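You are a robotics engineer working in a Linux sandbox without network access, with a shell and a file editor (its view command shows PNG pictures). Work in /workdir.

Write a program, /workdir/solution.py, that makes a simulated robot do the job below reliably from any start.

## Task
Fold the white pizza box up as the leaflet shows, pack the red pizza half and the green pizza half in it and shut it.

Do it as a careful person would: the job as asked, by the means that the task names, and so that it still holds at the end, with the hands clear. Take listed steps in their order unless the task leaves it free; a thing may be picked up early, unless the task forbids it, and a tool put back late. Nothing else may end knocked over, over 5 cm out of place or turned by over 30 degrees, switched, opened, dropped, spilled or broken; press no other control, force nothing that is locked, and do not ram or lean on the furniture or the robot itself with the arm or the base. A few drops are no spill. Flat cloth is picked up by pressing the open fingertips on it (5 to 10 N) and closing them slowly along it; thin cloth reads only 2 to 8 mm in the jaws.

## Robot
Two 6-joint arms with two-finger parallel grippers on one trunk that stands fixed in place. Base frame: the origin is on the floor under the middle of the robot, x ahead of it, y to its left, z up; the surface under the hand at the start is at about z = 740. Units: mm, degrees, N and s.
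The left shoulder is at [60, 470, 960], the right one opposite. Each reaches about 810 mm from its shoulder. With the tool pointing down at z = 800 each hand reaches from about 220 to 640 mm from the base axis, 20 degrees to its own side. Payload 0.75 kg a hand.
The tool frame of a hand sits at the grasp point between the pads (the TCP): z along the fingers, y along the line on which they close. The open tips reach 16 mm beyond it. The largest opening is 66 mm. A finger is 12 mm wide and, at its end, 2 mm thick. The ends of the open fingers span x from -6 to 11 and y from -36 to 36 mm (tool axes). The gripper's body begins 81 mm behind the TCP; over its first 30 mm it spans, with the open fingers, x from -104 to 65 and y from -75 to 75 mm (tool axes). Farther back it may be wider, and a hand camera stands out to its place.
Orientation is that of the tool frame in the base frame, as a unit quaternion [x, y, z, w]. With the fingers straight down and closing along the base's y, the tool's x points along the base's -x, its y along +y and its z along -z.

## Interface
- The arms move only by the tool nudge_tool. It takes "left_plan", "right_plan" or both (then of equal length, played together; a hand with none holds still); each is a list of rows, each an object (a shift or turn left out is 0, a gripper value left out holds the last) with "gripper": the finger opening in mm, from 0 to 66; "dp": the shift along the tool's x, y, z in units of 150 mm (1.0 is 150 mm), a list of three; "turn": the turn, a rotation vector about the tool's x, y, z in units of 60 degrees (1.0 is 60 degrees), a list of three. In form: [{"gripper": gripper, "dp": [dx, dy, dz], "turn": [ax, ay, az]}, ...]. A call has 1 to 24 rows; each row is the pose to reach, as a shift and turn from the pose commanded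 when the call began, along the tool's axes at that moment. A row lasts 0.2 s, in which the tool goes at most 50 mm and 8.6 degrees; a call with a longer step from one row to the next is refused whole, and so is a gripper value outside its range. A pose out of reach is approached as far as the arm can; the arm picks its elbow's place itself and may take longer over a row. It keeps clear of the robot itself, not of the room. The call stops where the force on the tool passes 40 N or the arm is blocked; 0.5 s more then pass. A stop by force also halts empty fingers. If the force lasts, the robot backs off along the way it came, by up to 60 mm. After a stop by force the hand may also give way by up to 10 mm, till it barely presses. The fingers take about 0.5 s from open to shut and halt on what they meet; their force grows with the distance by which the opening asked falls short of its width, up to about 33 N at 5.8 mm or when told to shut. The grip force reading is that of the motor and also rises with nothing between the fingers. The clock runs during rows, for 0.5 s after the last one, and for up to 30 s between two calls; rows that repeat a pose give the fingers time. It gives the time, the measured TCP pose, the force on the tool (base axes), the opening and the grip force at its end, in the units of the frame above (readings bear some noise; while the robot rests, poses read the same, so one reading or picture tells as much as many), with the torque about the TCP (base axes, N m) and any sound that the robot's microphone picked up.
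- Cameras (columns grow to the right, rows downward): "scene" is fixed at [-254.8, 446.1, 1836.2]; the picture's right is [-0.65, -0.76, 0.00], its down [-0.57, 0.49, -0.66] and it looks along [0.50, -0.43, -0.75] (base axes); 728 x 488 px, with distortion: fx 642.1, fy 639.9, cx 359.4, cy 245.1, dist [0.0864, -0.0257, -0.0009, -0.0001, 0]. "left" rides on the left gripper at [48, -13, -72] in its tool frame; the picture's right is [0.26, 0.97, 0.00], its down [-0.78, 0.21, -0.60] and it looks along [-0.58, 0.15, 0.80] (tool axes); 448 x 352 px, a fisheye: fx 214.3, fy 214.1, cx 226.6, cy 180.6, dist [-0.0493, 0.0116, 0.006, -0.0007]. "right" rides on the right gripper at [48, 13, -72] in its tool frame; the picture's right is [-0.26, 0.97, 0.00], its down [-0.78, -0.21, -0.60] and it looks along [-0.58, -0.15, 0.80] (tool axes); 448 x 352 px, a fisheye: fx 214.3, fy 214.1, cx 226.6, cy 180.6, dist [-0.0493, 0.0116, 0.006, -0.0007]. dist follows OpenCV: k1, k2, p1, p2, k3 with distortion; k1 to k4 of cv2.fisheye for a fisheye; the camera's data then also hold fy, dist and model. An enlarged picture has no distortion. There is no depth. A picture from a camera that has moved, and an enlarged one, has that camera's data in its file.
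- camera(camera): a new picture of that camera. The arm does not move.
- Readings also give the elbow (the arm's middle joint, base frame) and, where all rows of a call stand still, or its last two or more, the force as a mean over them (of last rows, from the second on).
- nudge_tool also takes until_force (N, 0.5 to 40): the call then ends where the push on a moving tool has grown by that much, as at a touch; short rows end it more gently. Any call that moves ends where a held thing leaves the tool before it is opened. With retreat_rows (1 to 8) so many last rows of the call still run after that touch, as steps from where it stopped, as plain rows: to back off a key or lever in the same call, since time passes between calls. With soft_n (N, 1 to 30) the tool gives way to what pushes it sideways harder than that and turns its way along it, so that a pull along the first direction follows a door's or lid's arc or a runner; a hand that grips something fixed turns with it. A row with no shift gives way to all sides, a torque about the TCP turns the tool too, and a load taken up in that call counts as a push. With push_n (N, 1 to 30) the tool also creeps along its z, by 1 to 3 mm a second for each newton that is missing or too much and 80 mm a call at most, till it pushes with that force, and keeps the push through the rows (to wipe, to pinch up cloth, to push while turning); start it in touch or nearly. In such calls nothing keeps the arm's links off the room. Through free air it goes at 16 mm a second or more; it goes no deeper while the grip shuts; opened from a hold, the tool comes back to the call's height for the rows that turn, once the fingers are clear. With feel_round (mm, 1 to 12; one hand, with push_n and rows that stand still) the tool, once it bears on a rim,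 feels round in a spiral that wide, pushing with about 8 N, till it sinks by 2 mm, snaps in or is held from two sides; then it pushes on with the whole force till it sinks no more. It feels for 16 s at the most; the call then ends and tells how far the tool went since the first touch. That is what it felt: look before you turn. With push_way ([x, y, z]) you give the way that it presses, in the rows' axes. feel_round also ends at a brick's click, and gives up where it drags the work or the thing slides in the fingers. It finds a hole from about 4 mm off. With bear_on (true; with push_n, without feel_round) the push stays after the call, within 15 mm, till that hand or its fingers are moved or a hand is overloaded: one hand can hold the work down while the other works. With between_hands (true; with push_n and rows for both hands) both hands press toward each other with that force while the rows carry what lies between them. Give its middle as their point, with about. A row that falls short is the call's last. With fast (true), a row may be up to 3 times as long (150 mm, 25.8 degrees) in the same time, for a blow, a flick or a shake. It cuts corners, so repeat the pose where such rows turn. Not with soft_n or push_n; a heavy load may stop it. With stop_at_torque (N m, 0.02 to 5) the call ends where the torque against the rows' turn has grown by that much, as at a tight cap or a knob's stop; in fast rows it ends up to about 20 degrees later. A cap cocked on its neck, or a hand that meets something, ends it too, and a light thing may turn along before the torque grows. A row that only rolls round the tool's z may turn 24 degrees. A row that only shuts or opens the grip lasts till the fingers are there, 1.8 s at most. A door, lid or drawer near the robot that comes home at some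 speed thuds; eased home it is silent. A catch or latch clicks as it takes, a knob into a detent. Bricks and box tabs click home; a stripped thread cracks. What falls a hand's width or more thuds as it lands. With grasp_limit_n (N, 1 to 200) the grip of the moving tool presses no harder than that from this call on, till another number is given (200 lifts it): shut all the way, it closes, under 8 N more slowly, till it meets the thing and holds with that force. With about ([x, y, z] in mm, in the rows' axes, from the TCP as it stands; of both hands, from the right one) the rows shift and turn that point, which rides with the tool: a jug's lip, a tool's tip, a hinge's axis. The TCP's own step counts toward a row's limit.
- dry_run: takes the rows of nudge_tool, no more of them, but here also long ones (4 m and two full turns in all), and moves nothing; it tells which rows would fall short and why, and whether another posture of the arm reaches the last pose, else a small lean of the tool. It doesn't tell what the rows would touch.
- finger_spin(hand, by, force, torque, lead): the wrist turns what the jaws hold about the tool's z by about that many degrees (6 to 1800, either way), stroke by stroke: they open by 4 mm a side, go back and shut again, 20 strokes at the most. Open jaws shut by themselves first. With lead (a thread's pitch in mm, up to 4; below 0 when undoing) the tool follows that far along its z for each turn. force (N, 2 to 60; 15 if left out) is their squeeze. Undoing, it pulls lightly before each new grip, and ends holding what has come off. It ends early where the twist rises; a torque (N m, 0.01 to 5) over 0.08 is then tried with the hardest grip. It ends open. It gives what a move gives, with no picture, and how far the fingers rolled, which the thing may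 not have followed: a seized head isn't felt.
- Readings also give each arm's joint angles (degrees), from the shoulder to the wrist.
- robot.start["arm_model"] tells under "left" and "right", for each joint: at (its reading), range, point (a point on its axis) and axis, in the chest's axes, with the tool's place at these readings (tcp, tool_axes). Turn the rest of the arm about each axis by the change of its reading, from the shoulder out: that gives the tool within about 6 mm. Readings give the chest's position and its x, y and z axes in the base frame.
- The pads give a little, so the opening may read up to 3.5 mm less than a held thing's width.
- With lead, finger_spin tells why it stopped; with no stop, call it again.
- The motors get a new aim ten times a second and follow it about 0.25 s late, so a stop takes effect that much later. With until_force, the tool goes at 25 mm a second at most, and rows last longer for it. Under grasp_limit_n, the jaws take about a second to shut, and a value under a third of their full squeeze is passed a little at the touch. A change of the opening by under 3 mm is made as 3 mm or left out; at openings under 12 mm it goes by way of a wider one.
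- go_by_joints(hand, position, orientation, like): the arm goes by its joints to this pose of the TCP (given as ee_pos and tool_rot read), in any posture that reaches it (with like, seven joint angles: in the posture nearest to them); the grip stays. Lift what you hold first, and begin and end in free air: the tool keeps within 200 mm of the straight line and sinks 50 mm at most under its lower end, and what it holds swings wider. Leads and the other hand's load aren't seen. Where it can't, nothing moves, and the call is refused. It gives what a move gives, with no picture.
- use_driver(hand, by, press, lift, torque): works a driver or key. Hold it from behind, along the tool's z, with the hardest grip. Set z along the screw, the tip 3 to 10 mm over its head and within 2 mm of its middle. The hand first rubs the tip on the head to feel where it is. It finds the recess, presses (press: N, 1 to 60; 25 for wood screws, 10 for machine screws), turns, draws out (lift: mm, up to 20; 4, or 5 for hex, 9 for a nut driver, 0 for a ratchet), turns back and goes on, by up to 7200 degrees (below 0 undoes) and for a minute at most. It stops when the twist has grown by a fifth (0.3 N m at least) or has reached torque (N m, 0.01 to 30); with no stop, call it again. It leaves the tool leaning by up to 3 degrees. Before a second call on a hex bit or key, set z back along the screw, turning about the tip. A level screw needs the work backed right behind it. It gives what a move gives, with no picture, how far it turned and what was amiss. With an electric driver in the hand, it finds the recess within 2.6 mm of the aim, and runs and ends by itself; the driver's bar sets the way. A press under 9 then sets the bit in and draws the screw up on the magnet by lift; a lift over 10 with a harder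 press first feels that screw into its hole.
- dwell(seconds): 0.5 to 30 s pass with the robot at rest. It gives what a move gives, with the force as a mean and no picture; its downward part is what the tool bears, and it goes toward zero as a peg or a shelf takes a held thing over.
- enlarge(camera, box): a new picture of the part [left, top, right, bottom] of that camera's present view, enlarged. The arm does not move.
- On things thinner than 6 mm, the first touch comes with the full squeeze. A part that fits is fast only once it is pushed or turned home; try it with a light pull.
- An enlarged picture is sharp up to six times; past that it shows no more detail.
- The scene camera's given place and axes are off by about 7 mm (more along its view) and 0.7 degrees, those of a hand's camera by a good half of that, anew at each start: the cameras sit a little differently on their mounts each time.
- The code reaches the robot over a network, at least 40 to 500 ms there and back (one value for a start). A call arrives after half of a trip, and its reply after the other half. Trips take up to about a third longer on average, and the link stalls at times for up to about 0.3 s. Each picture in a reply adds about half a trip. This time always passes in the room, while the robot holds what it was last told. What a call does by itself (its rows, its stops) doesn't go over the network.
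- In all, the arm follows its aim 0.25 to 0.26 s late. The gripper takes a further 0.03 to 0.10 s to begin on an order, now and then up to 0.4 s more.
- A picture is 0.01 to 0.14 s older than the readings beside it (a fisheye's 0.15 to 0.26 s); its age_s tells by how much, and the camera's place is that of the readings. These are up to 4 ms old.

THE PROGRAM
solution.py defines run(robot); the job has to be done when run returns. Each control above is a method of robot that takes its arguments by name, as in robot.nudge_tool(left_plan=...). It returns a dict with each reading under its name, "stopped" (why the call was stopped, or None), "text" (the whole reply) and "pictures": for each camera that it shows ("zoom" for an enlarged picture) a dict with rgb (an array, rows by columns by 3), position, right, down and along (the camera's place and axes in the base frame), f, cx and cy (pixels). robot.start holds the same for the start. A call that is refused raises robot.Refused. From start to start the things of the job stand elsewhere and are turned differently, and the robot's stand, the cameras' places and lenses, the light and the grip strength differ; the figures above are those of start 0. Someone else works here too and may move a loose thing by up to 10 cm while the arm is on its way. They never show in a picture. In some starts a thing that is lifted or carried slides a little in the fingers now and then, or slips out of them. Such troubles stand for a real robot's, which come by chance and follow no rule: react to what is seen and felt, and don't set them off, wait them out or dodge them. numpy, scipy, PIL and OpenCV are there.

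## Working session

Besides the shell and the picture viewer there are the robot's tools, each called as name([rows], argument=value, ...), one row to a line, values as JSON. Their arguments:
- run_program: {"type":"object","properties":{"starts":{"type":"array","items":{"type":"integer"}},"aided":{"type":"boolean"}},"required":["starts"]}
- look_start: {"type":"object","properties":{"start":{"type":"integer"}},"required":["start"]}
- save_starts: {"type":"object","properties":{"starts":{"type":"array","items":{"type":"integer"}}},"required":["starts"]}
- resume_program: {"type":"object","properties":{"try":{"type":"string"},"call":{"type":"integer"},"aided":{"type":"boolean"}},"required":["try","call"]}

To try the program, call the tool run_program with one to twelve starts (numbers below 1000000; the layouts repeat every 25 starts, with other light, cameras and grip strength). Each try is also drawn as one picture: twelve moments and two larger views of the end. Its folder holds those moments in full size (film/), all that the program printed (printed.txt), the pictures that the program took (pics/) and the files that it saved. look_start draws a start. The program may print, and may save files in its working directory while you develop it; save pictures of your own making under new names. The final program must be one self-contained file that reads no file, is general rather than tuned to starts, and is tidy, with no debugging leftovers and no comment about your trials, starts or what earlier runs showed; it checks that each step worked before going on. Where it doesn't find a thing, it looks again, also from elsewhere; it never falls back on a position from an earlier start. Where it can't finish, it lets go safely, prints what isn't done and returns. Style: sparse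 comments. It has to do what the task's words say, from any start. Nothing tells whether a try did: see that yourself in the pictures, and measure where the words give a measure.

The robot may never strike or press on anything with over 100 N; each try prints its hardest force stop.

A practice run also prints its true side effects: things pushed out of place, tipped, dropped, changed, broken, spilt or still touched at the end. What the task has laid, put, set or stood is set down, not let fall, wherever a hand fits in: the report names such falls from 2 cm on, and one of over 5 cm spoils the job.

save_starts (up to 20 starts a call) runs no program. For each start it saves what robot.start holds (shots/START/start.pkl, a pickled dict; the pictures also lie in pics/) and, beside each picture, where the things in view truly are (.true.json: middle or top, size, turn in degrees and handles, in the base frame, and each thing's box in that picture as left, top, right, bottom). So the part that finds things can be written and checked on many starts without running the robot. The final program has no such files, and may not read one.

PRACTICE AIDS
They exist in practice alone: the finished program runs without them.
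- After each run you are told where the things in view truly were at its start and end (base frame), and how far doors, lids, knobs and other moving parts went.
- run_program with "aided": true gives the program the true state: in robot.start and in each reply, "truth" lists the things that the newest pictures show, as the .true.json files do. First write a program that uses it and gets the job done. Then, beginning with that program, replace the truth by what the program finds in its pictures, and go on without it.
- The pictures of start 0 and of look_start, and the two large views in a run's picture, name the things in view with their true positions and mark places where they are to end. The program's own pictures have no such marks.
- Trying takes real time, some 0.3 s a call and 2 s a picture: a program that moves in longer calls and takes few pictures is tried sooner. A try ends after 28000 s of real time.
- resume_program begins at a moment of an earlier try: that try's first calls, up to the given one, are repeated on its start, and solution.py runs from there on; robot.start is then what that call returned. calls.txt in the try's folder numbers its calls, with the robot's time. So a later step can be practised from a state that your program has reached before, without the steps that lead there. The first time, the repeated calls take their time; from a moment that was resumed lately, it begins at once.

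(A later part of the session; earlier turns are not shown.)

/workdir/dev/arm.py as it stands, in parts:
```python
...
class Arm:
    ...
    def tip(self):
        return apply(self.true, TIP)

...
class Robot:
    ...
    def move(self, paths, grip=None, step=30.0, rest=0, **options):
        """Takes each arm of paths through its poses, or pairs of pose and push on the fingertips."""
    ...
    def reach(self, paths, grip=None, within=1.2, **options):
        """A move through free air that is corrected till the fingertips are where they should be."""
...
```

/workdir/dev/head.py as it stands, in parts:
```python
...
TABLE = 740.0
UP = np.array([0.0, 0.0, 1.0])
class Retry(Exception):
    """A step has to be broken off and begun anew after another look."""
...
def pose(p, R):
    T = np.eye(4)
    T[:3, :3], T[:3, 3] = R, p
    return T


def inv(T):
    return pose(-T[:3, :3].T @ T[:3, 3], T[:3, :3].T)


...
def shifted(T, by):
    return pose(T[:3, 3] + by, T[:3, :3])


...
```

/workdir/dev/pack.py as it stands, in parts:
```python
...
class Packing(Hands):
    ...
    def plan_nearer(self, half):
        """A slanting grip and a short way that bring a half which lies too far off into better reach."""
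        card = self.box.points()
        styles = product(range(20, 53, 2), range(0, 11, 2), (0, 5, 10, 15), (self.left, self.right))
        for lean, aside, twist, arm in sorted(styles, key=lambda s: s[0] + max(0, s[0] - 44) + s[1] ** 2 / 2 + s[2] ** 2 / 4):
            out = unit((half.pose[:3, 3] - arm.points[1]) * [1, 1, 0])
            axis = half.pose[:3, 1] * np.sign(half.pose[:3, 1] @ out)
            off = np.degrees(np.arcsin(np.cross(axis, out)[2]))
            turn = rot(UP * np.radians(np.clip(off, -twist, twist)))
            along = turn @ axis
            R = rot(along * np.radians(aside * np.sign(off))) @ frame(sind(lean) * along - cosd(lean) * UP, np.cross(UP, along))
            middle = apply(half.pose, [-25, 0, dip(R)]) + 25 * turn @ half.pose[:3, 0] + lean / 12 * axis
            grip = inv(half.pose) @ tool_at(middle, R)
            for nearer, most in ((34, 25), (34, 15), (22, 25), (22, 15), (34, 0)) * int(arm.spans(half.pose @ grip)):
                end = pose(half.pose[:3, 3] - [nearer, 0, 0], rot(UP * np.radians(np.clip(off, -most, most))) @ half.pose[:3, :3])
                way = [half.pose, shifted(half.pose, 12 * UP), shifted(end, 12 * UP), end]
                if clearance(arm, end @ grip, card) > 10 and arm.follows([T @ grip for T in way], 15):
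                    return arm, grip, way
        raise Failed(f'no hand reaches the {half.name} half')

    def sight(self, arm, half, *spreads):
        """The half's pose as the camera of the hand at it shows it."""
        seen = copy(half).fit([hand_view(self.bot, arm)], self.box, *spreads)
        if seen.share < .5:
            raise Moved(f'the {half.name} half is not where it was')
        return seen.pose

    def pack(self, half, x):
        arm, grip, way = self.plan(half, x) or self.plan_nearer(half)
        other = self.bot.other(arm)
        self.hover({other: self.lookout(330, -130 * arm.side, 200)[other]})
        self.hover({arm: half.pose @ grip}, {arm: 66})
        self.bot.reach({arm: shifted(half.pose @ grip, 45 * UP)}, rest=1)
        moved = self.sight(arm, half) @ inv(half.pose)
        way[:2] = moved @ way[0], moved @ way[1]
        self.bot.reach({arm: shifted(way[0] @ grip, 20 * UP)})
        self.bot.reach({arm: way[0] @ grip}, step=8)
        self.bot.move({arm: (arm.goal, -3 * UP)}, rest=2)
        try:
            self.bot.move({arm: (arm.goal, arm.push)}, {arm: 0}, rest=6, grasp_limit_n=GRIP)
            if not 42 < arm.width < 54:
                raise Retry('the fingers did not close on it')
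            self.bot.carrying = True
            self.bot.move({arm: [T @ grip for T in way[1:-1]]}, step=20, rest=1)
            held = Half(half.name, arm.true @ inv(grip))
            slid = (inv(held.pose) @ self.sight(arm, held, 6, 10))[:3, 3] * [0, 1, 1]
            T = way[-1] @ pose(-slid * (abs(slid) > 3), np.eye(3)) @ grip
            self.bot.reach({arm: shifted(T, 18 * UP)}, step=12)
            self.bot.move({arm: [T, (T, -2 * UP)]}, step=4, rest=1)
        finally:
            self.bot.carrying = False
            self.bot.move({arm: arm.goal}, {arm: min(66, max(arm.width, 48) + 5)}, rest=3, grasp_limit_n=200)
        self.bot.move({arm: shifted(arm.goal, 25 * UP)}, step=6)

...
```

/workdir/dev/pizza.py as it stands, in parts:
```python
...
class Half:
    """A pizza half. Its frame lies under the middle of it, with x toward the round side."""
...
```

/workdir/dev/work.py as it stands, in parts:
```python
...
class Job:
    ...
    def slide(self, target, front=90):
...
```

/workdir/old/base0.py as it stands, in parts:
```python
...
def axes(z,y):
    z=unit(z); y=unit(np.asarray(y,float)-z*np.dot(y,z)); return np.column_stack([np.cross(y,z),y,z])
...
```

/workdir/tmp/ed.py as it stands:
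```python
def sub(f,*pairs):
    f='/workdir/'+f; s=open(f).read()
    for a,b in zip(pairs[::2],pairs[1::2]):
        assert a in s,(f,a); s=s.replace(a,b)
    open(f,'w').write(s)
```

```bash
cd /workdir && cat tmp/ed.py && python3 - <<'E'
import sys; sys.path.insert(0,'tmp')
from ed import sub
sub('dev/pack.py',"""            held = Half(half.name, arm.true @ inv(grip))
            slid = (inv(held.pose) @ self.sight(arm, held, 6, 10))[:3, 3] * [0, 1, 1]
            T = way[-1] @ pose(-slid * (abs(slid) > 3), np.eye(3)) @ grip
            self.bot.reach({arm: shifted(T, 18 * UP)}, step=12)
            self.bot.move({arm: [T, (T, -2 * UP)]}, step=4, rest=1)
        finally:""","""            if arm.width < 40:
                raise Retry('it slipped out')
            T = way[-1] @ pose(-self.slide(arm, half.name, grip), np.eye(3)) @ grip
            self.bot.reach({arm: shifted(T, 18 * UP)}, step=12)
            self.bot.move({arm: [T, (T, -2 * UP)]}, step=4, rest=1)
        except Retry:
            # A half that is still held up high is taken back, not let fall.
            if self.bot.carrying and arm.width > 40 and arm.tip[2] > TABLE + 25:
                self.bot.move({arm: [T @ grip for T in way[1::-1]]}, step=10, rest=1)
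            raise
        finally:""",
"""    def pack(self, half, x):""","""    def slide(self, arm, name, grip):
        \"\"\"How far a held half is seen to have slid in the fingers, in its own axes.\"\"\"
        held, slid = Half(name, arm.true @ inv(grip)), np.zeros(3)
        with suppress(Moved):
            slid = (inv(held.pose) @ self.sight(arm, held, 6, 10))[:3, 3] * [0, 1, 1]
        return slid * (abs(slid) > 3)

    def pack(self, half, x):""",
"shifted(half.pose, 12 * UP), shifted(end, 12 * UP)","shifted(half.pose, 18 * UP), shifted(end, 18 * UP)")
E
./mk && OMP_NUM_THREADS=1 timeout 550 python3 fake.py 0 4 8 12 19 pack 2>&1 | tail -20
```

```text
def sub(f,*pairs):
    f='/workdir/'+f; s=open(f).read()
    for a,b in zip(pairs[::2],pairs[1::2]):
        assert a in s,(f,a); s=s.replace(a,b)
    open(f,'w').write(s)
layout 0
   plan FETCH red right lean 38 side 2 twist 5 x up -0.62
   plan red right lean 22
   plan green right lean 13
layout 4
   plan FETCH red left lean 44 side 4 twist 5 x up -0.69
   plan red left lean 22
   plan FETCH green right lean 40 side 2 twist 0 x up -0.64
   plan green right lean 25
layout 8
   plan FETCH red right lean 44 side 4 twist 5 x up -0.69
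   plan red right lean 27
   plan green right lean 19
layout 12
   plan red left lean 11
   plan FETCH green left lean 42 side 2 twist 5 x up -0.67
   plan green left lean 22
layout 19
   plan red left lean 19
   plan green right lean 11
```

run_program(starts=[300,304,312,319,310,323], aided=true)

```text
start 300: the program ran to its end; ended at 1081 s after 585 calls; force stops 0; side effects: none; picture: runs/075_start300/film.png
truly, at the start (base frame, mm): white pizza box middle [352.0, 75.0, 741.0], turned 160.0 degrees; red pizza half middle [593.0, -29.0, 756.0], turned 91.0 degrees; white pizza box inside top [351.0, 73.0, 743.0], turned 160.0 degrees; green pizza half middle [594.0, -119.0, 756.0], turned -89.0 degrees; white pizza box front wall middle [384.0, 160.0, 741.0], turned to -0.0 degrees (shut 90.0, open 0.0); white pizza box wall top middle [393.0, 185.0, 741.0], turned to -0.0 degrees (shut 90.0, open 0.0); white pizza box inner wall middle [402.0, 209.0, 741.0], turned to 0.0 degrees (shut 90.0, open 0.0); white pizza box right front ear middle [292.0, 197.0, 741.0], turned to -0.0 degrees (shut 90.0, open 0.0); white pizza box left front ear middle [478.0, 128.0, 741.0], turned to -0.0 degrees (shut 90.0, open 0.0); white pizza box right side middle [259.0, 109.0, 741.0], turned to -0.0 degrees (shut 90.0, open 0.0); white pizza box left side middle [445.0, 40.0, 741.0], turned to -0.0 degrees (shut 90.0, open 0.0); white pizza box back wall middle [320.0, -11.0, 741.0], turned to -0.0 degrees (shut 90.0, open 0.0); white pizza box right back ear middle [227.0, 24.0, 741.0], turned to 0.0 degrees (shut 90.0, open 0.0); white pizza box left back ear middle [413.0, -45.0, 741.0], turned to 0.0 degrees (shut 90.0, open 0.0);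 white pizza box lid middle [290.0, -92.0, 741.0], turned to -0.0 degrees (shut 90.0, open 0.0); white pizza box right lid wing middle [205.0, -64.0, 741.0], turned to 0.0 degrees (shut 90.0, open 0.0)
truly, at the end (base frame, mm): white pizza box middle [331.0, 15.0, 741.0], turned -180.0 degrees; white pizza box inside top [331.0, 13.0, 743.0], turned -180.0 degrees; white pizza box wall top middle [331.0, 81.0, 787.0], turned to 89.4 degrees (shut 90.0, open 0.0); white pizza box front wall middle [331.0, 84.0, 764.0], turned to 89.4 degrees (shut 90.0, open 0.0); white pizza box inner wall middle [331.0, 77.0, 764.0], turned to 89.7 degrees (shut 90.0, open 0.0); white pizza box lid middle [331.0, 8.0, 783.0], turned to 95.5 degrees (shut 90.0, open 0.0); white pizza box lid flap middle [331.0, 73.0, 762.0], turned to 84.0 degrees (shut 90.0, open 0.0); white pizza box right lid wing middle [258.0, 10.0, 766.0], turned to 88.1 degrees (shut 90.0, open 0.0); white pizza box right side middle [254.0, 15.0, 764.0], turned to 89.7 degrees (shut 90.0, open 0.0); white pizza box back wall middle [331.0, -55.0, 764.0], turned to 87.4 degrees (shut 90.0, open 0.0); white pizza box left side middle [407.0, 15.0, 764.0], turned to 91.6 degrees (shut 90.0, open 0.0); parasol canopy middle [398.0, -435.0, 760.0], turned -90.0 degrees; toy serving board middle [592.0, -61.0, 744.0], turned -90.0 degrees; parasol pole middle [543.0, -460.0, 806.0], turned -90.0 degrees
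truly, parts that move: white pizza box front wall turns from 90 (shut) to 0 (open) degrees: -0 at the start, -0 to 90.6 on the way, 89.4 at the end; white pizza box wall top turns from 90 (shut) to 0 (open) degrees: -0 at the start, -0 to 99 on the way, 89.4 at the end; white pizza box inner wall turns from 90 (shut) to 0 (open) degrees: 0 at the start, 0 to 109.3 on the way, 89.7 at the end; white pizza box right front ear turns from 90 (shut) to 0 (open) degrees: -0 at the start, -68.7 to 157 on the way, 89.6 at the end; white pizza box left front ear turns from 90 (shut) to 0 (open) degrees: -0 at the start, -75.4 to 155.7 on the way, 89.6 at the end; white pizza box right side turns from 90 (shut) to 0 (open) degrees: -0 at the start, -0 to 157.6 on the way, 89.7 at the end; white pizza box left side turns from 90 (shut) to 0 (open) degrees: -0 at the start, -0 to 159.7 on the way, 91.6 at the end; white pizza box back wall turns from 90 (shut) to 0 (open) degrees: -0 at the start, -0.7 to 90.6 on the way, 87.4 at the end
first [-1.  5.  0.] gauge [ 0. -7. -1.] box 351 68 -21 near 372 board 532 (534)
5 place  ; 8 sideL =94 fearL=-42 bearL=-41 ; 11 sideR =94 fearR=-38 bearR=-38 ; 14 bearR sideR=88 =94 ; 17 fearR =92 ; 20 bearL sideL=85 =90 ; 23 fearL =92 ;    stop 255 fold_front:1510 row 3 (left hand): the held thing left the tool; the co
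27 front =90 top=90 inner=90 c2  !top:82>90 inner:98>90; 29 top =90 c2 ; 31 place  ; 34 wingL =93 ; 37 wingR =89 ; 40 flap =55 ; 43 back =42 ; 45 place  ; 48 red  [228. -49. 111.] ; 51 red  [  1.  -3. 179.] ; 53 aside  [  36.   -3. -179.] ; 56 green  [  37.   -3. -178.] [-39.  -1.   0.] ; 59 lid back=87 =96 flap=84 ; The box is folded, packed and shut.

start 304: the program ran to its end; ended at 1068 s after 662 calls; force stops 0; side effects: none; picture: runs/075_start304/film.png
truly, at the start (base frame, mm): white pizza box middle [381.0, -68.0, 741.0], turned 173.0 degrees; red pizza half middle [605.0, 40.0, 756.0], turned 95.0 degrees; white pizza box inside top [381.0, -70.0, 743.0], turned 173.0 degrees; green pizza half middle [613.0, -50.0, 756.0], turned -85.0 degrees; white pizza box lid middle [359.0, -245.0, 741.0], turned to -0.0 degrees (shut 90.0, open 0.0); white pizza box back wall middle [370.0, -159.0, 741.0], turned to -0.0 degrees (shut 90.0, open 0.0); white pizza box left lid wing middle [446.0, -259.0, 741.0], turned to 0.0 degrees (shut 90.0, open 0.0); white pizza box left back ear middle [468.0, -171.0, 741.0], turned to 0.0 degrees (shut 90.0, open 0.0); white pizza box right lid wing middle [270.0, -237.0, 741.0], turned to 0.0 degrees (shut 90.0, open 0.0); white pizza box right back ear middle [271.0, -146.0, 741.0], turned to 0.0 degrees (shut 90.0, open 0.0); white pizza box lid flap middle [348.0, -326.0, 741.0], turned to 0.0 degrees (shut 90.0, open 0.0); white pizza box left side middle [479.0, -81.0, 741.0], turned to -0.0 degrees (shut 90.0, open 0.0); white pizza box right side middle [283.0, -56.0, 741.0], turned to -0.0 degrees (shut 90.0, open 0.0); white pizza box front wall middle [393.0, 23.0, 741.0], turned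 to -0.0 degrees (shut 90.0, open 0.0); white pizza box left front ear middle [491.0, 13.0, 741.0], turned to -0.0 degrees (shut 90.0, open 0.0); white pizza box right front ear middle [295.0, 38.0, 741.0], turned to -0.0 degrees (shut 90.0, open 0.0)
truly, at the end (base frame, mm): white pizza box middle [339.0, 6.0, 741.0], turned -180.0 degrees; white pizza box inside top [339.0, 5.0, 743.0], turned -180.0 degrees; white pizza box wall top middle [339.0, 72.0, 787.0], turned to 89.7 degrees (shut 90.0, open 0.0); white pizza box front wall middle [339.0, 76.0, 764.0], turned to 89.4 degrees (shut 90.0, open 0.0); white pizza box inner wall middle [339.0, 69.0, 764.0], turned to 89.4 degrees (shut 90.0, open 0.0); white pizza box lid middle [339.0, -1.0, 783.0], turned to 95.5 degrees (shut 90.0, open 0.0); white pizza box lid flap middle [339.0, 64.0, 762.0], turned to 84.0 degrees (shut 90.0, open 0.0); white pizza box right lid wing middle [267.0, 1.0, 766.0], turned to 89.3 degrees (shut 90.0, open 0.0); white pizza box right side middle [262.0, 6.0, 764.0], turned to 90.4 degrees (shut 90.0, open 0.0); white pizza box back wall middle [339.0, -64.0, 764.0], turned to 87.4 degrees (shut 90.0, open 0.0); white pizza box left side middle [415.0, 7.0, 764.0], turned to 91.6 degrees (shut 90.0, open 0.0); toy serving board middle [606.0, -3.0, 744.0], turned -85.0 degrees; parasol canopy middle [398.0, -535.0, 760.0], turned -90.0 degrees
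truly, parts that move: white pizza box lid turns from 90 (shut) to 0 (open) degrees: -0 at the start, -0.2 to 95.5 on the way, 95.5 at the end; white pizza box back wall turns from 90 (shut) to 0 (open) degrees: -0 at the start, -0.6 to 90.6 on the way, 87.4 at the end; white pizza box left lid wing turns from 90 (shut) to 0 (open) degrees: 0 at the start, 0 to 157.6 on the way, 91.7 at the end; white pizza box left back ear turns from 90 (shut) to 0 (open) degrees: 0 at the start, -75.3 to 155.6 on the way, 89.5 at the end; white pizza box right lid wing turns from 90 (shut) to 0 (open) degrees: 0 at the start, 0 to 153.1 on the way, 89.3 at the end; white pizza box right back ear turns from 90 (shut) to 0 (open) degrees: 0 at the start, -67.2 to 155.3 on the way, 89.4 at the end; white pizza box lid flap turns from 90 (shut) to 0 (open) degrees: 0 at the start, 0 to 110.7 on the way, 84 at the end; white pizza box left side turns from 90 (shut) to 0 (open) degrees: -0 at the start, -0 to 159.7 on the way, 91.6 at the end
first [-1.  4.  0.] gauge [-7.  1. -0.] box 374 -67 -7 near 367 board 536 (537)
5 place  [  4. -13.  -1.] ; 7 place  ; 10 sideL =94 fearL=-41 bearL=-41 ; 13 sideR =93 fearR=-36 bearR=-37 ; 15 place  ; 18 bearR =93 ; 21 fearR =92 ; 24 bearL sideL=86 =92 ; 27 fearL =90 ;    stop 303 fold_front:1504 row 3 (left hand): the held thing left the tool; the co
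31 front =90 top=90 inner=90 c2  !top:80>90 inner:99>90; 33 top =90 c2 ; 35 place  ; 38 wingL =92 ; 41 wingR =90 ; 44 flap =54 ; 47 back =41  ![-3.4  1.5  1.1]; 49 place  ; 52 red  [232.  35.  65.] ; 55 red  [ 5.  0. -2.] ; 57 aside  [36.  1. -0.] ; 60 green  [36.  2. -0.] [243. -61. -59.] ; 63 green  [36.  1. -1.] [-35.   1.  -1.] ; 66 lid back=88 =96 flap=84 ; The box is folded, packed and shut.

start 312: the program ran to its end; ended at 1087 s after 615 calls; force stops 0; side effects: none; picture: runs/075_start312/film.png
truly, at the start (base frame, mm): white pizza box middle [371.0, -109.0, 741.0], turned 179.0 degrees; red pizza half middle [589.0, 130.0, 756.0], turned 96.0 degrees; white pizza box inside top [371.0, -110.0, 743.0], turned 179.0 degrees; green pizza half middle [597.0, 40.0, 756.0], turned -84.0 degrees; white pizza box right side middle [272.0, -106.0, 741.0], turned to -0.0 degrees (shut 90.0, open 0.0); white pizza box right back ear middle [270.0, -198.0, 741.0], turned to 0.0 degrees (shut 90.0, open 0.0); white pizza box right front ear middle [274.0, -12.0, 741.0], turned to -0.0 degrees (shut 90.0, open 0.0); white pizza box back wall middle [369.0, -201.0, 741.0], turned to -0.0 degrees (shut 90.0, open 0.0); white pizza box front wall middle [373.0, -17.0, 741.0], turned to -0.0 degrees (shut 90.0, open 0.0); white pizza box wall top middle [374.0, 9.0, 741.0], turned to -0.0 degrees (shut 90.0, open 0.0); white pizza box right lid wing middle [278.0, -288.0, 741.0], turned to 0.0 degrees (shut 90.0, open 0.0); white pizza box inner wall middle [375.0, 34.0, 741.0], turned to 0.0 degrees (shut 90.0, open 0.0); white pizza box left side middle [470.0, -111.0, 741.0], turned to -0.0 degrees (shut 90.0, open 0.0); white pizza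 box lid middle [367.0, -287.0, 741.0], turned to 0.0 degrees (shut 90.0, open 0.0); white pizza box left back ear middle [468.0, -202.0, 741.0], turned to 0.0 degrees (shut 90.0, open 0.0); white pizza box left front ear middle [472.0, -17.0, 741.0], turned to -0.0 degrees (shut 90.0, open 0.0)
truly, at the end (base frame, mm): white pizza box inside top [337.0, 9.0, 743.0], turned -179.0 degrees; white pizza box wall top middle [336.0, 76.0, 787.0], turned to 89.8 degrees (shut 90.0, open 0.0); white pizza box front wall middle [336.0, 80.0, 764.0], turned to 89.4 degrees (shut 90.0, open 0.0); white pizza box inner wall middle [336.0, 73.0, 764.0], turned to 89.3 degrees (shut 90.0, open 0.0); white pizza box lid middle [337.0, 3.0, 783.0], turned to 95.5 degrees (shut 90.0, open 0.0); white pizza box lid flap middle [336.0, 68.0, 762.0], turned to 84.0 degrees (shut 90.0, open 0.0); white pizza box right lid wing middle [264.0, 4.0, 766.0], turned to 87.9 degrees (shut 90.0, open 0.0); white pizza box right side middle [261.0, 9.0, 764.0], turned to 90.6 degrees (shut 90.0, open 0.0); white pizza box back wall middle [338.0, -60.0, 764.0], turned to 87.4 degrees (shut 90.0, open 0.0); white pizza box left side middle [413.0, 11.0, 764.0], turned to 91.6 degrees (shut 90.0, open 0.0); toy serving board middle [594.0, 69.0, 744.0], turned -84.0 degrees; parasol canopy middle [398.0, -485.0, 760.0], turned -90.0 degrees
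truly, parts that move: white pizza box right side turns from 90 (shut) to 0 (open) degrees: -0 at the start, -0 to 157.8 on the way, 90.6 at the end; white pizza box right back ear turns from 90 (shut) to 0 (open) degrees: 0 at the start, -69.1 to 157 on the way, 89.4 at the end; white pizza box right front ear turns from 90 (shut) to 0 (open) degrees: -0 at the start, -69.2 to 157.7 on the way, 89.6 at the end; white pizza box back wall turns from 90 (shut) to 0 (open) degrees: -0 at the start, -0.6 to 90.6 on the way, 87.4 at the end; white pizza box front wall turns from 90 (shut) to 0 (open) degrees: -0 at the start, -0 to 89.9 on the way, 89.4 at the end; white pizza box wall top turns from 90 (shut) to 0 (open) degrees: -0 at the start, -0 to 98.3 on the way, 89.8 at the end; white pizza box right lid wing turns from 90 (shut) to 0 (open) degrees: 0 at the start, 0 to 150.3 on the way, 87.9 at the end; white pizza box inner wall turns from 90 (shut) to 0 (open) degrees: 0 at the start, -0.8 to 109.1 on the way, 89.3 at the end
first [-4.  4. -2.] gauge [-6. -1. -0.] box 365 -111 -1 near 367 board 520 (523)
5 place  [  2. -16.   1.] ; 7 place  ; 10 sideL =94 fearL=-40 bearL=-41 ; 13 sideR =94 fearR=-38 bearR=-39 ; 16 bearR sideR=88 =93 ; 19 fearR =92 ; 22 bearL sideL=85 =90 ; 25 fearL =90 ;    stop 280 fold_front:1510 row 4 (left hand): the held thing left the tool; the co
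29 front =90 top=91 inner=91 sideL=91 c0  !top:80>91 inner:99>91; 31 top =90 c2 ; 33 place  ; 36 wingL =93 ; 39 wingR =88 ; 42 flap =57 ; 45 back =45 ; 47 place  ; 50 red  [ 4. -4.  0.] ; 52 aside  s0.59 [35. -2. -0.] ; 55 green  s0.52 [35. -2.  0.] [ 227.   24. -110.] ; 58 green  s0.52 [35. -2. -0.] [-34.  -7. 180.] ; 61 lid back=88 =96 flap=84 ; The box is folded, packed and shut.

start 319: the program ran to its end; ended at 1128 s after 729 calls; force stops 0; side effects: none; picture: runs/075_start319/film.png
truly, at the start (base frame, mm): white pizza box middle [299.0, 118.0, 741.0], turned -170.0 degrees; red pizza half middle [545.0, 37.0, 756.0], turned 78.0 degrees; white pizza box inside top [299.0, 117.0, 743.0], turned -170.0 degrees; green pizza half middle [526.0, -51.0, 756.0], turned -102.0 degrees; white pizza box left front ear middle [380.0, 228.0, 741.0], turned to -0.0 degrees (shut 90.0, open 0.0); white pizza box front wall middle [283.0, 209.0, 741.0], turned to -0.0 degrees (shut 90.0, open 0.0); white pizza box left side middle [396.0, 136.0, 741.0], turned to -0.0 degrees (shut 90.0, open 0.0); white pizza box wall top middle [278.0, 234.0, 741.0], turned to -0.0 degrees (shut 90.0, open 0.0); white pizza box inner wall middle [274.0, 259.0, 741.0], turned to -0.0 degrees (shut 90.0, open 0.0); white pizza box right lid wing middle [243.0, -75.0, 741.0], turned to 0.0 degrees (shut 90.0, open 0.0); white pizza box lid middle [330.0, -57.0, 741.0], turned to -0.0 degrees (shut 90.0, open 0.0); white pizza box lid flap middle [344.0, -138.0, 741.0], turned to 0.0 degrees (shut 90.0, open 0.0); white pizza box right back ear middle [217.0, 11.0, 741.0], turned to 0.0 degrees (shut 90.0, open 0.0); white pizza box back wall middle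 [315.0, 28.0, 741.0], turned to -0.0 degrees (shut 90.0, open 0.0); white pizza box left back ear middle [412.0, 46.0, 741.0], turned to 0.0 degrees (shut 90.0, open 0.0); white pizza box left lid wing middle [418.0, -44.0, 741.0], turned to 0.0 degrees (shut 90.0, open 0.0)
truly, at the end (base frame, mm): white pizza box inside top [331.0, 10.0, 743.0], turned -179.0 degrees; white pizza box wall top middle [330.0, 78.0, 787.0], turned to 87.5 degrees (shut 90.0, open 0.0); white pizza box front wall middle [330.0, 81.0, 764.0], turned to 89.4 degrees (shut 90.0, open 0.0); white pizza box inner wall middle [330.0, 74.0, 765.0], turned to 91.6 degrees (shut 90.0, open 0.0); white pizza box lid middle [331.0, 4.0, 784.0], turned to 95.2 degrees (shut 90.0, open 0.0); white pizza box lid flap middle [330.0, 69.0, 763.0], turned to 84.4 degrees (shut 90.0, open 0.0); white pizza box right lid wing middle [259.0, 5.0, 767.0], turned to 88.3 degrees (shut 90.0, open 0.0); white pizza box right side middle [255.0, 10.0, 764.0], turned to 91.3 degrees (shut 90.0, open 0.0); white pizza box back wall middle [332.0, -59.0, 764.0], turned to 87.4 degrees (shut 90.0, open 0.0); white pizza box left side middle [408.0, 13.0, 764.0], turned to 90.0 degrees (shut 90.0, open 0.0); parasol canopy middle [348.0, -435.0, 760.0], turned -90.0 degrees; toy serving board middle [532.0, -16.0, 744.0], turned -101.0 degrees; parasol pole middle [493.0, -460.0, 806.0], turned -90.0 degrees; peg strip middle [493.0, -460.0, 748.0], turned 90.0 degrees
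truly, parts that move: white pizza box left front ear turns from 90 (shut) to 0 (open) degrees: -0 at the start, -75.7 to 154.2 on the way, 89.6 at the end; white pizza box front wall turns from 90 (shut) to 0 (open) degrees: -0 at the start, -0 to 90.6 on the way, 89.4 at the end; white pizza box left side turns from 90 (shut) to 0 (open) degrees: -0 at the start, -0 to 159.8 on the way, 90 at the end; white pizza box wall top turns from 90 (shut) to 0 (open) degrees: -0 at the start, -0 to 98.9 on the way, 87.5 at the end; white pizza box inner wall turns from 90 (shut) to 0 (open) degrees: -0 at the start, -0 to 109.1 on the way, 91.6 at the end; white pizza box right lid wing turns from 90 (shut) to 0 (open) degrees: 0 at the start, 0 to 151.2 on the way, 88.3 at the end; white pizza box lid turns from 90 (shut) to 0 (open) degrees: -0 at the start, -0.1 to 95.2 on the way, 95.2 at the end; white pizza box lid flap turns from 90 (shut) to 0 (open) degrees: 0 at the start, 0 to 108.3 on the way, 84.4 at the end
first [2. 4. 1.] gauge [ 4. -3. -1.] box 301 114 9 near 370 board 480 (460)
5 place  [4. 9. 0.] ; 8 sideL =78 ; 10 place  ; 13 sideR =93 fearR=-36 bearR=-37 ; 16 bearR =94 ; 19 fearR =92 ; 21 place  ; 24 sideL =94 fearL=-42 bearL=-42 ; 27 bearL sideL=83 =86 ; 30 fearL =90 ;    stop 325 fold_front:1510 row 3 (left hand): the held thing left the tool; the co
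34 front =90 top=91 inner=91 sideL=91 c0  !top:79>91 inner:100>91; 36 top =90 c2 ; 38 place  ; 41 wingL =93 [ 4. -3. -2.] ; 43 place  ; 46 wingR =89 ; 49 flap =56 ; 52 back =41 lid=6  !red[-6. -2.  4. -0. -0. -1.] green[-8.  2.  9. -0. -0. -1.]; 54 place   !red[-6. -1.  4. -0. -0. -1.] green[-6. -1.  4. -0. -0. -1.];    stop 544 pack:1379 row 7 (left hand): the held thing left the tool; the co
red: stopped in row 7 (left hand): the held thing left the tool; the commanded pose is now the measured one
56 red  [200.  23.  73.]  !red[-8. -2.  6. -7.  6. -0.] green[-5. -1.  5. -0. -0.  1.]; red: the left hand does not reach [541.  28. 777.]
58 red  [202.  24.  73.]  !red[-6. -1.  5. -0. -0. -1.];    stop 589 pack:1379 row 10 (left hand): the held thing left the tool; the c
red: stopped in row 10 (left hand): the held thing left the tool; the commanded pose is now the measured one
60 red  [144.  21.  52.]  !green[-7.  0.  6. -0. -0. -1.]; 63 red  [-13.   2.   8.] [20. -3. -9.]  !green[-7.  1.  7. -0. -0. -2.]; 65 place   !green[-7.  1.  6. -0. -0.  0.]; 67 aside  [36. -5. -0.]  !green[-6. -1.  5. -0. -0. -0.]; 70 green  [36. -5. -1.] [-37.   0.  -1.] ; 73 lid back=86 =97 flap=84 ; The box is folded, packed and shut.

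start 310: the program ran to its end; ended at 1252 s after 769 calls; force stops 0; side effects: none; picture: runs/075_start310/film.png
truly, at the start (base frame, mm): white pizza box middle [440.0, -41.0, 741.0], turned -168.0 degrees; red pizza half middle [654.0, -171.0, 756.0], turned -86.0 degrees; white pizza box inside top [441.0, -43.0, 743.0], turned -168.0 degrees; green pizza half middle [648.0, -81.0, 756.0], turned 94.0 degrees; white pizza box inner wall middle [410.0, 99.0, 741.0], turned to 0.0 degrees (shut 90.0, open 0.0); white pizza box right front ear middle [324.0, 30.0, 741.0], turned to -0.0 degrees (shut 90.0, open 0.0); white pizza box wall top middle [416.0, 74.0, 741.0], turned to -0.0 degrees (shut 90.0, open 0.0); white pizza box front wall middle [421.0, 48.0, 741.0], turned to -0.0 degrees (shut 90.0, open 0.0); white pizza box right side middle [343.0, -62.0, 741.0], turned to -0.0 degrees (shut 90.0, open 0.0); white pizza box left front ear middle [517.0, 72.0, 741.0], turned to -0.0 degrees (shut 90.0, open 0.0); white pizza box left side middle [537.0, -20.0, 741.0], turned to -0.0 degrees (shut 90.0, open 0.0); white pizza box right back ear middle [363.0, -151.0, 741.0], turned to 0.0 degrees (shut 90.0, open 0.0); white pizza box back wall middle [460.0, -131.0, 741.0], turned to -0.0 degrees (shut 90.0, open 0.0); parasol canopy middle [448.0, -535.0, 760.0], turned -90.0 degrees; white pizza box left back ear middle [556.0, -110.0, 741.0], turned to 0.0 degrees (shut 90.0, open 0.0); parasol pole middle [593.0, -560.0, 806.0], turned -90.0 degrees
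truly, at the end (base frame, mm): white pizza box middle [333.0, 8.0, 741.0], turned 180.0 degrees; white pizza box inside top [333.0, 7.0, 743.0], turned 180.0 degrees; white pizza box wall top middle [333.0, 74.0, 787.0], turned to 82.3 degrees (shut 90.0, open 0.0); white pizza box right front ear middle [285.0, 74.0, 764.0], turned to 89.6 degrees (shut 90.0, open 0.0); white pizza box inner wall middle [333.0, 71.0, 765.0], turned to 96.7 degrees (shut 90.0, open 0.0); white pizza box front wall middle [333.0, 78.0, 764.0], turned to 89.4 degrees (shut 90.0, open 0.0); white pizza box lid middle [333.0, 1.0, 784.0], turned to 94.7 degrees (shut 90.0, open 0.0); white pizza box lid flap middle [333.0, 66.0, 764.0], turned to 84.9 degrees (shut 90.0, open 0.0); white pizza box right lid wing middle [261.0, 4.0, 767.0], turned to 88.8 degrees (shut 90.0, open 0.0); white pizza box right side middle [257.0, 9.0, 764.0], turned to 89.6 degrees (shut 90.0, open 0.0); white pizza box back wall middle [333.0, -62.0, 764.0], turned to 87.3 degrees (shut 90.0, open 0.0); white pizza box left side middle [409.0, 8.0, 764.0], turned to 91.6 degrees (shut 90.0, open 0.0); toy serving board middle [646.0, -105.0, 744.0], turned 93.0 degrees
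truly, parts that move: white pizza box inner wall turns from 90 (shut) to 0 (open) degrees: 0 at the start, 0 to 110.2 on the way, 96.7 at the end; white pizza box right front ear turns from 90 (shut) to 0 (open) degrees: -0 at the start, -64.4 to 160.3 on the way, 89.6 at the end; white pizza box wall top turns from 90 (shut) to 0 (open) degrees: -0 at the start, -0 to 99 on the way, 82.3 at the end; white pizza box front wall turns from 90 (shut) to 0 (open) degrees: -0 at the start, -0 to 90.6 on the way, 89.4 at the end; white pizza box right side turns from 90 (shut) to 0 (open) degrees: -0 at the start, -0 to 156.3 on the way, 89.6 at the end; white pizza box left front ear turns from 90 (shut) to 0 (open) degrees: -0 at the start, -74.4 to 154.4 on the way, 89.6 at the end; white pizza box left side turns from 90 (shut) to 0 (open) degrees: -0 at the start, -0 to 159.4 on the way, 91.6 at the end; white pizza box right back ear turns from 90 (shut) to 0 (open) degrees: 0 at the start, -64.4 to 156.5 on the way, 89.5 at the end
first [-14.   6.   1.] gauge [0. 3. 1.] box 440 -39 13 near 367 board 584 (587)
5 place  ; 8 sideL =93 fearL=-41 bearL=-42 ; 10 place  ; sideR: the edge did not come up
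13 sideR =-0 ; 16 sideR =92 fearR=-35 bearR=-35 ; 18 place  ; 21 bearR =94 ; 24 fearR =93 ; 27 bearL sideL=84 =91 ; 30 fearL =90 ; 34 front =91 top=91 inner=91 sideL=92 c0  !top:70>91 inner:108>91; 36 top =49 inner=47 c0  !top:70>49 inner:107>47; 40 front =88 c0  !top:77>49 inner:102>45; 44 front =90 top=90 inner=90 c2  !top:82>90; 46 place   !top:82>90; 49 wingL =91  !top:82>90; 52 wingR =89  !top:82>90; 55 flap =56  !top:82>90; 58 back =41 lid=7  !top:82>90; 60 place   !top:82>90;    stop 616 pack:1379 row 6 (right hand): the held thing left the tool; the c
red: stopped in row 6 (right hand): the held thing left the tool; the commanded pose is now the measured one
62 red  [ 320. -170.  -90.]  !top:82>90; 65 red  [ 5. -3. -1.]  !top:82>90; 67 aside  [37. -3. -0.]  !top:82>90; 70 green  [37. -2. -0.] [279. -82. 119.]  !top:82>90; 73 green  [37. -2. -0.] [ -35.    0. -180.]  !top:82>90; 76 lid back=88 =96 flap=84  !top:82>90; The box is folded, packed and shut.

start 323: the program ran to its end; ended at 1352 s after 623 calls; force stops 1, the hardest at 40 N; side effects: none; picture: runs/075_start323/film.png
truly, at the start (base frame, mm): white pizza box middle [346.0, -88.0, 741.0], turned -173.0 degrees; red pizza half middle [593.0, 67.0, 756.0], turned 88.0 degrees; white pizza box inside top [346.0, -90.0, 743.0], turned -173.0 degrees; green pizza half middle [590.0, -23.0, 756.0], turned -92.0 degrees; white pizza box left lid wing middle [455.0, -257.0, 741.0], turned to 0.0 degrees (shut 90.0, open 0.0); white pizza box lid flap middle [376.0, -346.0, 741.0], turned to 0.0 degrees (shut 90.0, open 0.0); white pizza box lid middle [366.0, -265.0, 741.0], turned to -0.0 degrees (shut 90.0, open 0.0); white pizza box left back ear middle [455.0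, -167.0, 741.0], turned to 0.0 degrees (shut 90.0, open 0.0); white pizza box back wall middle [356.0, -179.0, 741.0], turned to -0.0 degrees (shut 90.0, open 0.0); white pizza box right lid wing middle [278.0, -278.0, 741.0], turned to 0.0 degrees (shut 90.0, open 0.0); parasol pole middle [543.0, -560.0, 806.0], turned -90.0 degrees; parasol canopy middle [398.0, -535.0, 760.0], turned -90.0 degrees; peg strip middle [543.0, -560.0, 748.0], turned 90.0 degrees; white pizza box left side middle [444.0, -76.0, 741.0], turned to -0.0 degrees (shut 90.0, open 0.0); white pizza box right back ear middle [258.0, -190.0, 741.0], turned to 0.0 degrees (shut 90.0, open 0.0); white pizza box right side middle [247.0, -99.0, 741.0], turned to -0.0 degrees (shut 90.0, open 0.0)
truly, at the end (base frame, mm): white pizza box inside top [338.0, 14.0, 743.0], turned -178.0 degrees; white pizza box wall top middle [336.0, 82.0, 787.0], turned to 88.8 degrees (shut 90.0, open 0.0); white pizza box lid middle [338.0, 9.0, 784.0], turned to 94.7 degrees (shut 90.0, open 0.0); white pizza box front wall middle [336.0, 85.0, 764.0], turned to 89.4 degrees (shut 90.0, open 0.0); white pizza box inner wall middle [336.0, 78.0, 764.0], turned to 90.3 degrees (shut 90.0, open 0.0); white pizza box lid flap middle [336.0, 73.0, 764.0], turned to 84.9 degrees (shut 90.0, open 0.0); white pizza box right lid wing middle [266.0, 8.0, 767.0], turned to 88.4 degrees (shut 90.0, open 0.0); white pizza box right side middle [262.0, 13.0, 764.0], turned to 91.5 degrees (shut 90.0, open 0.0); white pizza box back wall middle [340.0, -54.0, 764.0], turned to 87.3 degrees (shut 90.0, open 0.0); white pizza box left side middle [414.0, 18.0, 764.0], turned to 90.9 degrees (shut 90.0, open 0.0); toy serving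 board middle [591.0, 27.0, 744.0], turned -92.0 degrees; parasol canopy middle [398.0, -535.0, 760.0], turned -90.0 degrees
truly, parts that move: white pizza box left lid wing turns from 90 (shut) to 0 (open) degrees: 0 at the start, 0 to 150.3 on the way, 87.9 at the end; white pizza box lid flap turns from 90 (shut) to 0 (open) degrees: 0 at the start, 0 to 111.9 on the way, 84.9 at the end; white pizza box lid turns from 90 (shut) to 0 (open) degrees: -0 at the start, -0.1 to 94.7 on the way, 94.7 at the end; white pizza box left back ear turns from 90 (shut) to 0 (open) degrees: 0 at the start, -74.9 to 149.6 on the way, 89.4 at the end; white pizza box back wall turns from 90 (shut) to 0 (open) degrees: -0 at the start, -0.5 to 90.6 on the way, 87.3 at the end; white pizza box right lid wing turns from 90 (shut) to 0 (open) degrees: 0 at the start, 0 to 151.1 on the way, 88.4 at the end; white pizza box left side turns from 90 (shut) to 0 (open) degrees: -0 at the start, -0 to 159.6 on the way, 90.9 at the end; white pizza box right back ear turns from 90 (shut) to 0 (open) degrees: 0 at the start, -67.4 to 153.9 on the way, 89.5 at the end
first [-2.  9. -1.] gauge [-8. -4. -2.] box 337 -92 5 near 368 board 520 (523)
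5 place  [  1. -12.   1.] ; 8 sideL =94 fearL=-42 bearL=-41 ; 11 sideR =94 fearR=-37 bearR=-39 ; 14 bearR =92 ; 17 fearR =93 ; 20 bearL sideL=83 =89 ; 23 fearL =91 ;    stop 262 fold_front:1510 row 3 (left hand): the held thing left the tool; the co
27 front =90 top=91 inner=91 c0  !top:79>91 inner:100>91; 29 place   !top:80>90 inner:99>91; 31 top =90 c2 ; 33 place   ![-4.2  2.2  0.2]; 36 wingL =89 [ 4. -3. -2.]  ![-3.9  2.8  0.1]; 39 wingR =89 ; 42 flap =55  ![-3.8  2.1  0.6]; 45 back =42  ![-4.6  1.6  0.7] red[-6.  4.  1. -0.  0.  1.] green[-6.  5.  3. -0.  0.  0.]; 47 place   ![-3.2  0.9  0.3] red[-6.  3.  2. -0.  0.  0.] green[-6.  5.  3. -0.  0. -0.]; 50 red  s0.53 [ 2. -2. -2.]  ![-3.4  1.6  0.4] green[-6.  5.  3. -0.  0.  0.]; 52 aside  s0.55 [33. -1. -0.]  ![-3.3  1.5  0.4] green[-4.  5.  2. -0.  0.  2.];    stop 526 pack:1373 row 3 (right hand): the force on the tool passed its li
green: stopped in row 3 (right hand): the force on the tool passed its limit at 40 N (the readings are from after the stop); the commanded pose is now the measured one
54 green  [33. -0. -0.] [248. -41. -97.]  !green[-6.  5.  2. -0.  0. -2.]; 57 green  [33. -0. -0.] [214. -41. -69.]  ![-3.1  0.8  0.3] green[-5.  4.  4. -0.  0.  1.]; 60 green  s0.55 [33. -0. -0.] [-35.  -2.   0.]  ![-3.3  1.2  0.5]; 63 lid back=87 =96 flap=84 ; The box is folded, packed and shut.
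```

```bash
cd /workdir && cat tmp/log.py && sed -n 1368,1380p solution.py && python3 tmp/log.py 075_start323 519-530 -l
```

```text
"""log.py RUN [step ...]: the moves of a run, tips in the box frame"""
import sys,pickle,glob,re,numpy as np
np.set_printoptions(precision=1,suppress=True,linewidth=250)
L=pickle.load(open(glob.glob(f'/workdir/runs/{sys.argv[1]}*/log.pkl')[0],'rb'))
args=sys.argv[2:]; rng=[a for a in args if re.match(r'\d+-\d+',a)]; steps=[a for a in args if a not in rng and a[0]!='-']
lo,hi=map(int,rng[0].split('-')) if rng else (0,1e9)
prev={}
for e in L:
    if e['name']!='nudge_tool' or (steps and e['now'] not in steps) or not lo<=e['n']<=hi: continue
    s=f"{e['n']} {e['where'].split('<')[0]:14}"
    for h,a in e.get('arms',{}).items():
        if '-'+('l' if h=='left' else 'r') in args: continue
        R,p=e['box'][:3,:3],e['box'][:3,3]
        f=lambda v:' '.join('%.0f'%x for x in v)
        s+=f" | {h[0]} tip {f((a['tip']-p)@R)} err {f((a['tip']-a['goal'])@R)} P {f(a['push']@R)} F {f(a['force']@R)} w{a['width']:.0f}"
        if '-q' in args: s+=f" q5 {a['q'][4]:.0f} lag {a['aimq']-a['q']-a['sag']}"
    if 'truth' in e and 'box' in e:
        T,A=e['truth']; d=(T[:3,3]-e['box'][:3,3])@e['box'][:3,:3]; ch={k:v for k,v in A.items() if abs(v-prev.get(k,v))>1.5}; prev.update({k:v for k,v in A.items() if k in ch or k not in prev})
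        s+=' || %.0f %.0f '%tuple(d[:2])+' '.join(f'{k}={v:.0f}' for k,v in ch.items())
    extra=[l for l in e['text'].split('\n') if not re.match(r'(clock|left_|right_|chest|left joints|right joints)',l)]
    print(s,*[x[:400 if '-t' in args else 60] for x in extra])
        self.bot.reach({arm: shifted(half.pose @ grip, 45 * UP)}, rest=1)
        moved = self.sight(arm, half) @ inv(half.pose)
        way[:2] = moved @ way[0], moved @ way[1]
        self.bot.reach({arm: shifted(way[0] @ grip, 20 * UP)})
        self.bot.reach({arm: way[0] @ grip}, step=8)
        self.bot.move({arm: (arm.goal, -3 * UP)}, rest=2)
        try:
            self.bot.move({arm: (arm.goal, arm.push)}, {arm: 0}, rest=6, grasp_limit_n=GRIP)
            if not 42 < arm.width < 54:
                raise Retry('the fingers did not close on it')
            self.bot.carrying = True
            self.bot.move({arm: [T @ grip for T in way[1:-1]]}, step=20, rest=1)
            if arm.width < 40:
519 pack:1371      | r tip 252 -45 31 err 1 -2 -2 P 0 0 0 F -9 -12 3 w66 || 3 -1 
520 pack:1371      | r tip 253 -42 35 err 1 1 2 P 0 0 0 F 0 0 -2 w66 || 3 -1 
521 pack:1371      | r tip 252 -43 28 err 0 -0 -4 P 0 0 0 F 5 6 -4 w66 || 3 -1 
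522 pack:1372      | r tip 255 -39 30 err 3 4 18 P 0 0 0 F -14 -17 9 w66 || 3 -1 
523 pack:1372      | r tip 254 -39 27 err 3 4 15 P 0 0 0 F -16 -18 9 w66 || 3 -1 
524 pack:1372      | r tip 255 -39 30 err 3 4 17 P 0 0 0 F -20 -25 9 w66 || 3 -1 
525 pack:1372      | r tip 254 -40 27 err 2 3 14 P 0 0 0 F -20 -24 10 w66 || 3 -1 
526 pack:1373      | r tip 252 -41 24 err 0 0 0 P 0 0 0 F 6 5 -1 w66 || 3 -1  stops so far: 1, the hardest at 40 N stopped in row 3 (right hand): the force on the tool passed 
527 hover:998      | r tip 245 -48 169 err -0 -1 -8 P 0 0 0 F 1 0 -4 w66 || 3 -1  stops so far: 1, the hardest at 40 N
528 hover:999      | r tip -41 -170 217 err 1 -0 2 P 0 0 0 F 5 5 1 w66 || 3 -1  stops so far: 1, the hardest at 40 N
529 withdraw:1011  | r tip -41 -170 216 err 0 0 1 P 0 0 0 F 5 6 1 w66 || 3 -1  stops so far: 1, the hardest at 40 N
```

```bash
cd /workdir && python3 tmp/log.py 075_start310 front -r | grep -v "withdraw\|hover\|hand_view" | cut -c1-170 | head -50
```

```text
290 square:1455    | l tip 101 23 38 err 0 -1 1 P 0 0 0 F 1 -2 2 w0 || 1 -0 
291 square:1456    | l tip 87 24 31 err 1 1 -7 P -4 0 0 F 11 -5 2 w0 || 1 -0 sideL=92 sideR=92
292 square:1457    | l tip 98 26 35 err -3 3 -2 P 0 0 0 F -9 7 2 w0 || -0 1 
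297 pin:1139       || -0 1 
298 pin:1139       || -0 1 
299 pin:1139       || -0 1 
300 pin:1141       || 3 1 
301 pin:1142       | l tip 3 134 16 err -2 -1 -3 P 0 0 0 F 2 -0 3 w66 || 3 1 
302 pin:1142       | l tip 2 136 15 err -2 1 -3 P 0 0 0 F 0 -1 -4 w66 || 3 1 
303 pin:1142       | l tip 6 135 18 err 1 -1 -0 P 0 0 0 F 1 -2 -4 w66 || 3 1 
304 pin:1142       | l tip 5 135 19 err 0 -0 -0 P 0 0 0 F 6 -5 -5 w66 || 3 1 
306 lift_edge:1172 | l tip 5 136 18 err -1 0 0 P 0 0 0 F -2 3 0 w66 || 3 1 
307 lift_edge:1173 | l tip -0 130 3 err -7 -1 -3 P 0 -16 -7 F -1 11 -2 w66 || 3 1 
308 lift_edge:1181 | l tip 3 122 32 err -3 -5 5 P 0 -16 2 F -3 13 -4 w66 || 4 -1 inner=14 top=14 front=4
309 lift_edge:1181 | l tip 3 112 41 err -3 -11 9 P 0 -16 2 F -2 9 -0 w66 || 4 -1 top=36 front=-0
310 lift_edge:1188 | l tip 7 142 43 err 0 0 1 P 0 0 0 F 6 -6 -3 w66 || 4 -1 inner=1 top=16
311 roll_front:1476 | l tip 5 173 33 err 2 0 2 P 0 0 0 F 2 -1 2 w0 || 4 -1 
312 roll_front:1477 | l tip 5 173 6 err 2 1 2 P 0 0 0 F -5 1 4 w0 || 4 -1 
313 roll_front:1477 | l tip 3 173 3 err -0 0 -0 P 0 0 0 F 2 0 2 w0 || 4 -1 
314 roll_front:1478 | l tip -2 71 76 err -2 1 2 P 0 -2 0 F -5 7 2 w0 || 4 -1 inner=8 top=31 front=73
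315 roll_front:1480 | l tip -2 72 74 err -2 -3 3 P 0 -3 0 F 3 -3 2 w11 || 4 -1 top=29 front=78
316 roll_front:1480 | l tip -2 79 68 err -2 -2 0 P 0 -3 0 F 2 -1 2 w22 || 4 -1 inner=6 top=27 front=80
317 roll_front:1480 | l tip -2 82 65 err -2 -3 1 P 0 -3 0 F 1 -1 5 w33 || 4 -1 front=81
318 roll_front:1480 | l tip -1 86 62 err -1 -4 2 P 0 -3 0 F 1 0 5 w44 || 4 -1 top=25
319 roll_front:1480 | l tip -2 93 58 err -2 -3 1 P 0 -3 0 F 1 -1 4 w54 || 4 -1 
320 roll_front:1480 | l tip -2 98 54 err -2 -3 1 P 0 -3 0 F 1 -0 4 w65 || 4 -1 front=83
321 roll_front:1482 | l tip -2 79 31 err -2 -1 -2 P 0 2 -7 F -1 0 8 w66 || 4 -1 top=97 front=90 inner=10
322 roll_front:1483 | l tip -0 65 19 err -0 2 -1 P -0 2 -3 F -3 6 7 w66 || 4 -1 top=99 inner=24
323 roll_front:1485 | l tip -0 60 27 err -0 -0 1 P 0 0 -1 F -5 6 4 w56 || 4 -1 top=97 inner=20
324 roll_front:1485 | l tip 0 56 26 err 0 -0 2 P -0 1 -1 F -4 7 4 w47 || 4 -1 inner=23
325 roll_front:1485 | l tip -0 50 21 err -0 -3 4 P -0 1 -1 F -5 5 5 w41 || 4 -1 inner=30
326 fold_front:1504 | l tip -0 52 12 err -0 -3 3 P -0 1 -1 F -4 5 5 w37 || 4 -1 inner=44 top=99 fearR=92
327 fold_front:1510 | l tip -0 54 10 err -0 -3 1 P 0 0 0 F -0 -1 2 w27 || 4 -1 inner=53
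328 fold_front:1510 | l tip -0 57 11 err -0 -1 2 P 0 0 3 F 6 -7 -4 w22 || 4 -1 inner=64 top=95 fearR=90
329 fold_front:1510 | l tip -0 58 11 err -0 -3 2 P 0 0 6 F 6 -8 -8 w20 || 4 -1 inner=73 top=89
330 fold_front:1510 | l tip -0 59 13 err -0 -3 4 P 0 0 9 F 2 -3 -11 w18 || 4 -1 inner=83 top=82
331 fold_front:1510 | l tip -0 59 14 err -0 -4 5 P 0 0 12 F 5 -8 -10 w17 || 4 -1 inner=86 top=81
332 fold_front:1510 | l tip 0 59 14 err 0 -4 5 P 0 0 12 F 3 -4 -6 w17 || 5 -1 
333 fold_front:1510 | l tip 1 59 13 err 1 -4 4 P 0 0 15 F 5 -8 -9 w17 || 5 -1 inner=88
334 fold_front:1510 | l tip 1 60 13 err 1 -4 4 P 0 0 15 F 1 -3 -8 w16 || 5 -1 top=79
335 fold_front:1510 | l tip 1 61 17 err 1 -3 8 P 0 0 18 F 5 -7 -10 w13 || 5 -1 inner=102 top=72 back=2
336 fold_front:1515 | l tip 1 63 11 err 1 -3 2 P 0 0 -25 F 0 -3 31 w10 || 5 -1 inner=109 top=70 back=0
337 fold_front:1516 | l tip 1 63 11 err 1 -3 2 P 0 0 0 F 0 -1 -4 w9 || 5 -1 
338 fold_front:1518 | l tip -1 66 9 err -1 -0 0 P 0 0 0 F 0 -2 2 w66 || 5 -1 
339 fold_front:1519 | l tip -3 68 66 err -3 2 -3 P 0 0 0 F -1 0 -5 w66 || 5 -1 
340 release:1148   | l tip -4 68 66 err -4 2 -3 P 0 0 0 F -2 3 -4 w66 || 5 -1 
362 square:1455    | l tip 100 24 42 err -1 0 4 P 0 0 0 F 1 -1 3 w0 || 1 -1 
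363 square:1455    | l tip 100 24 39 err -1 1 1 P 0 0 0 F -7 8 2 w0 || 1 -1 
364 square:1456    | l tip 86 24 33 err 0 -0 -5 P -4 0 0 F 9 -3 2 w0 || 0 -1 
365 square:1457    | l tip 101 23 37 err -0 -0 -1 P 0 0 0 F -10 8 2 w0 || 1 -0 
```

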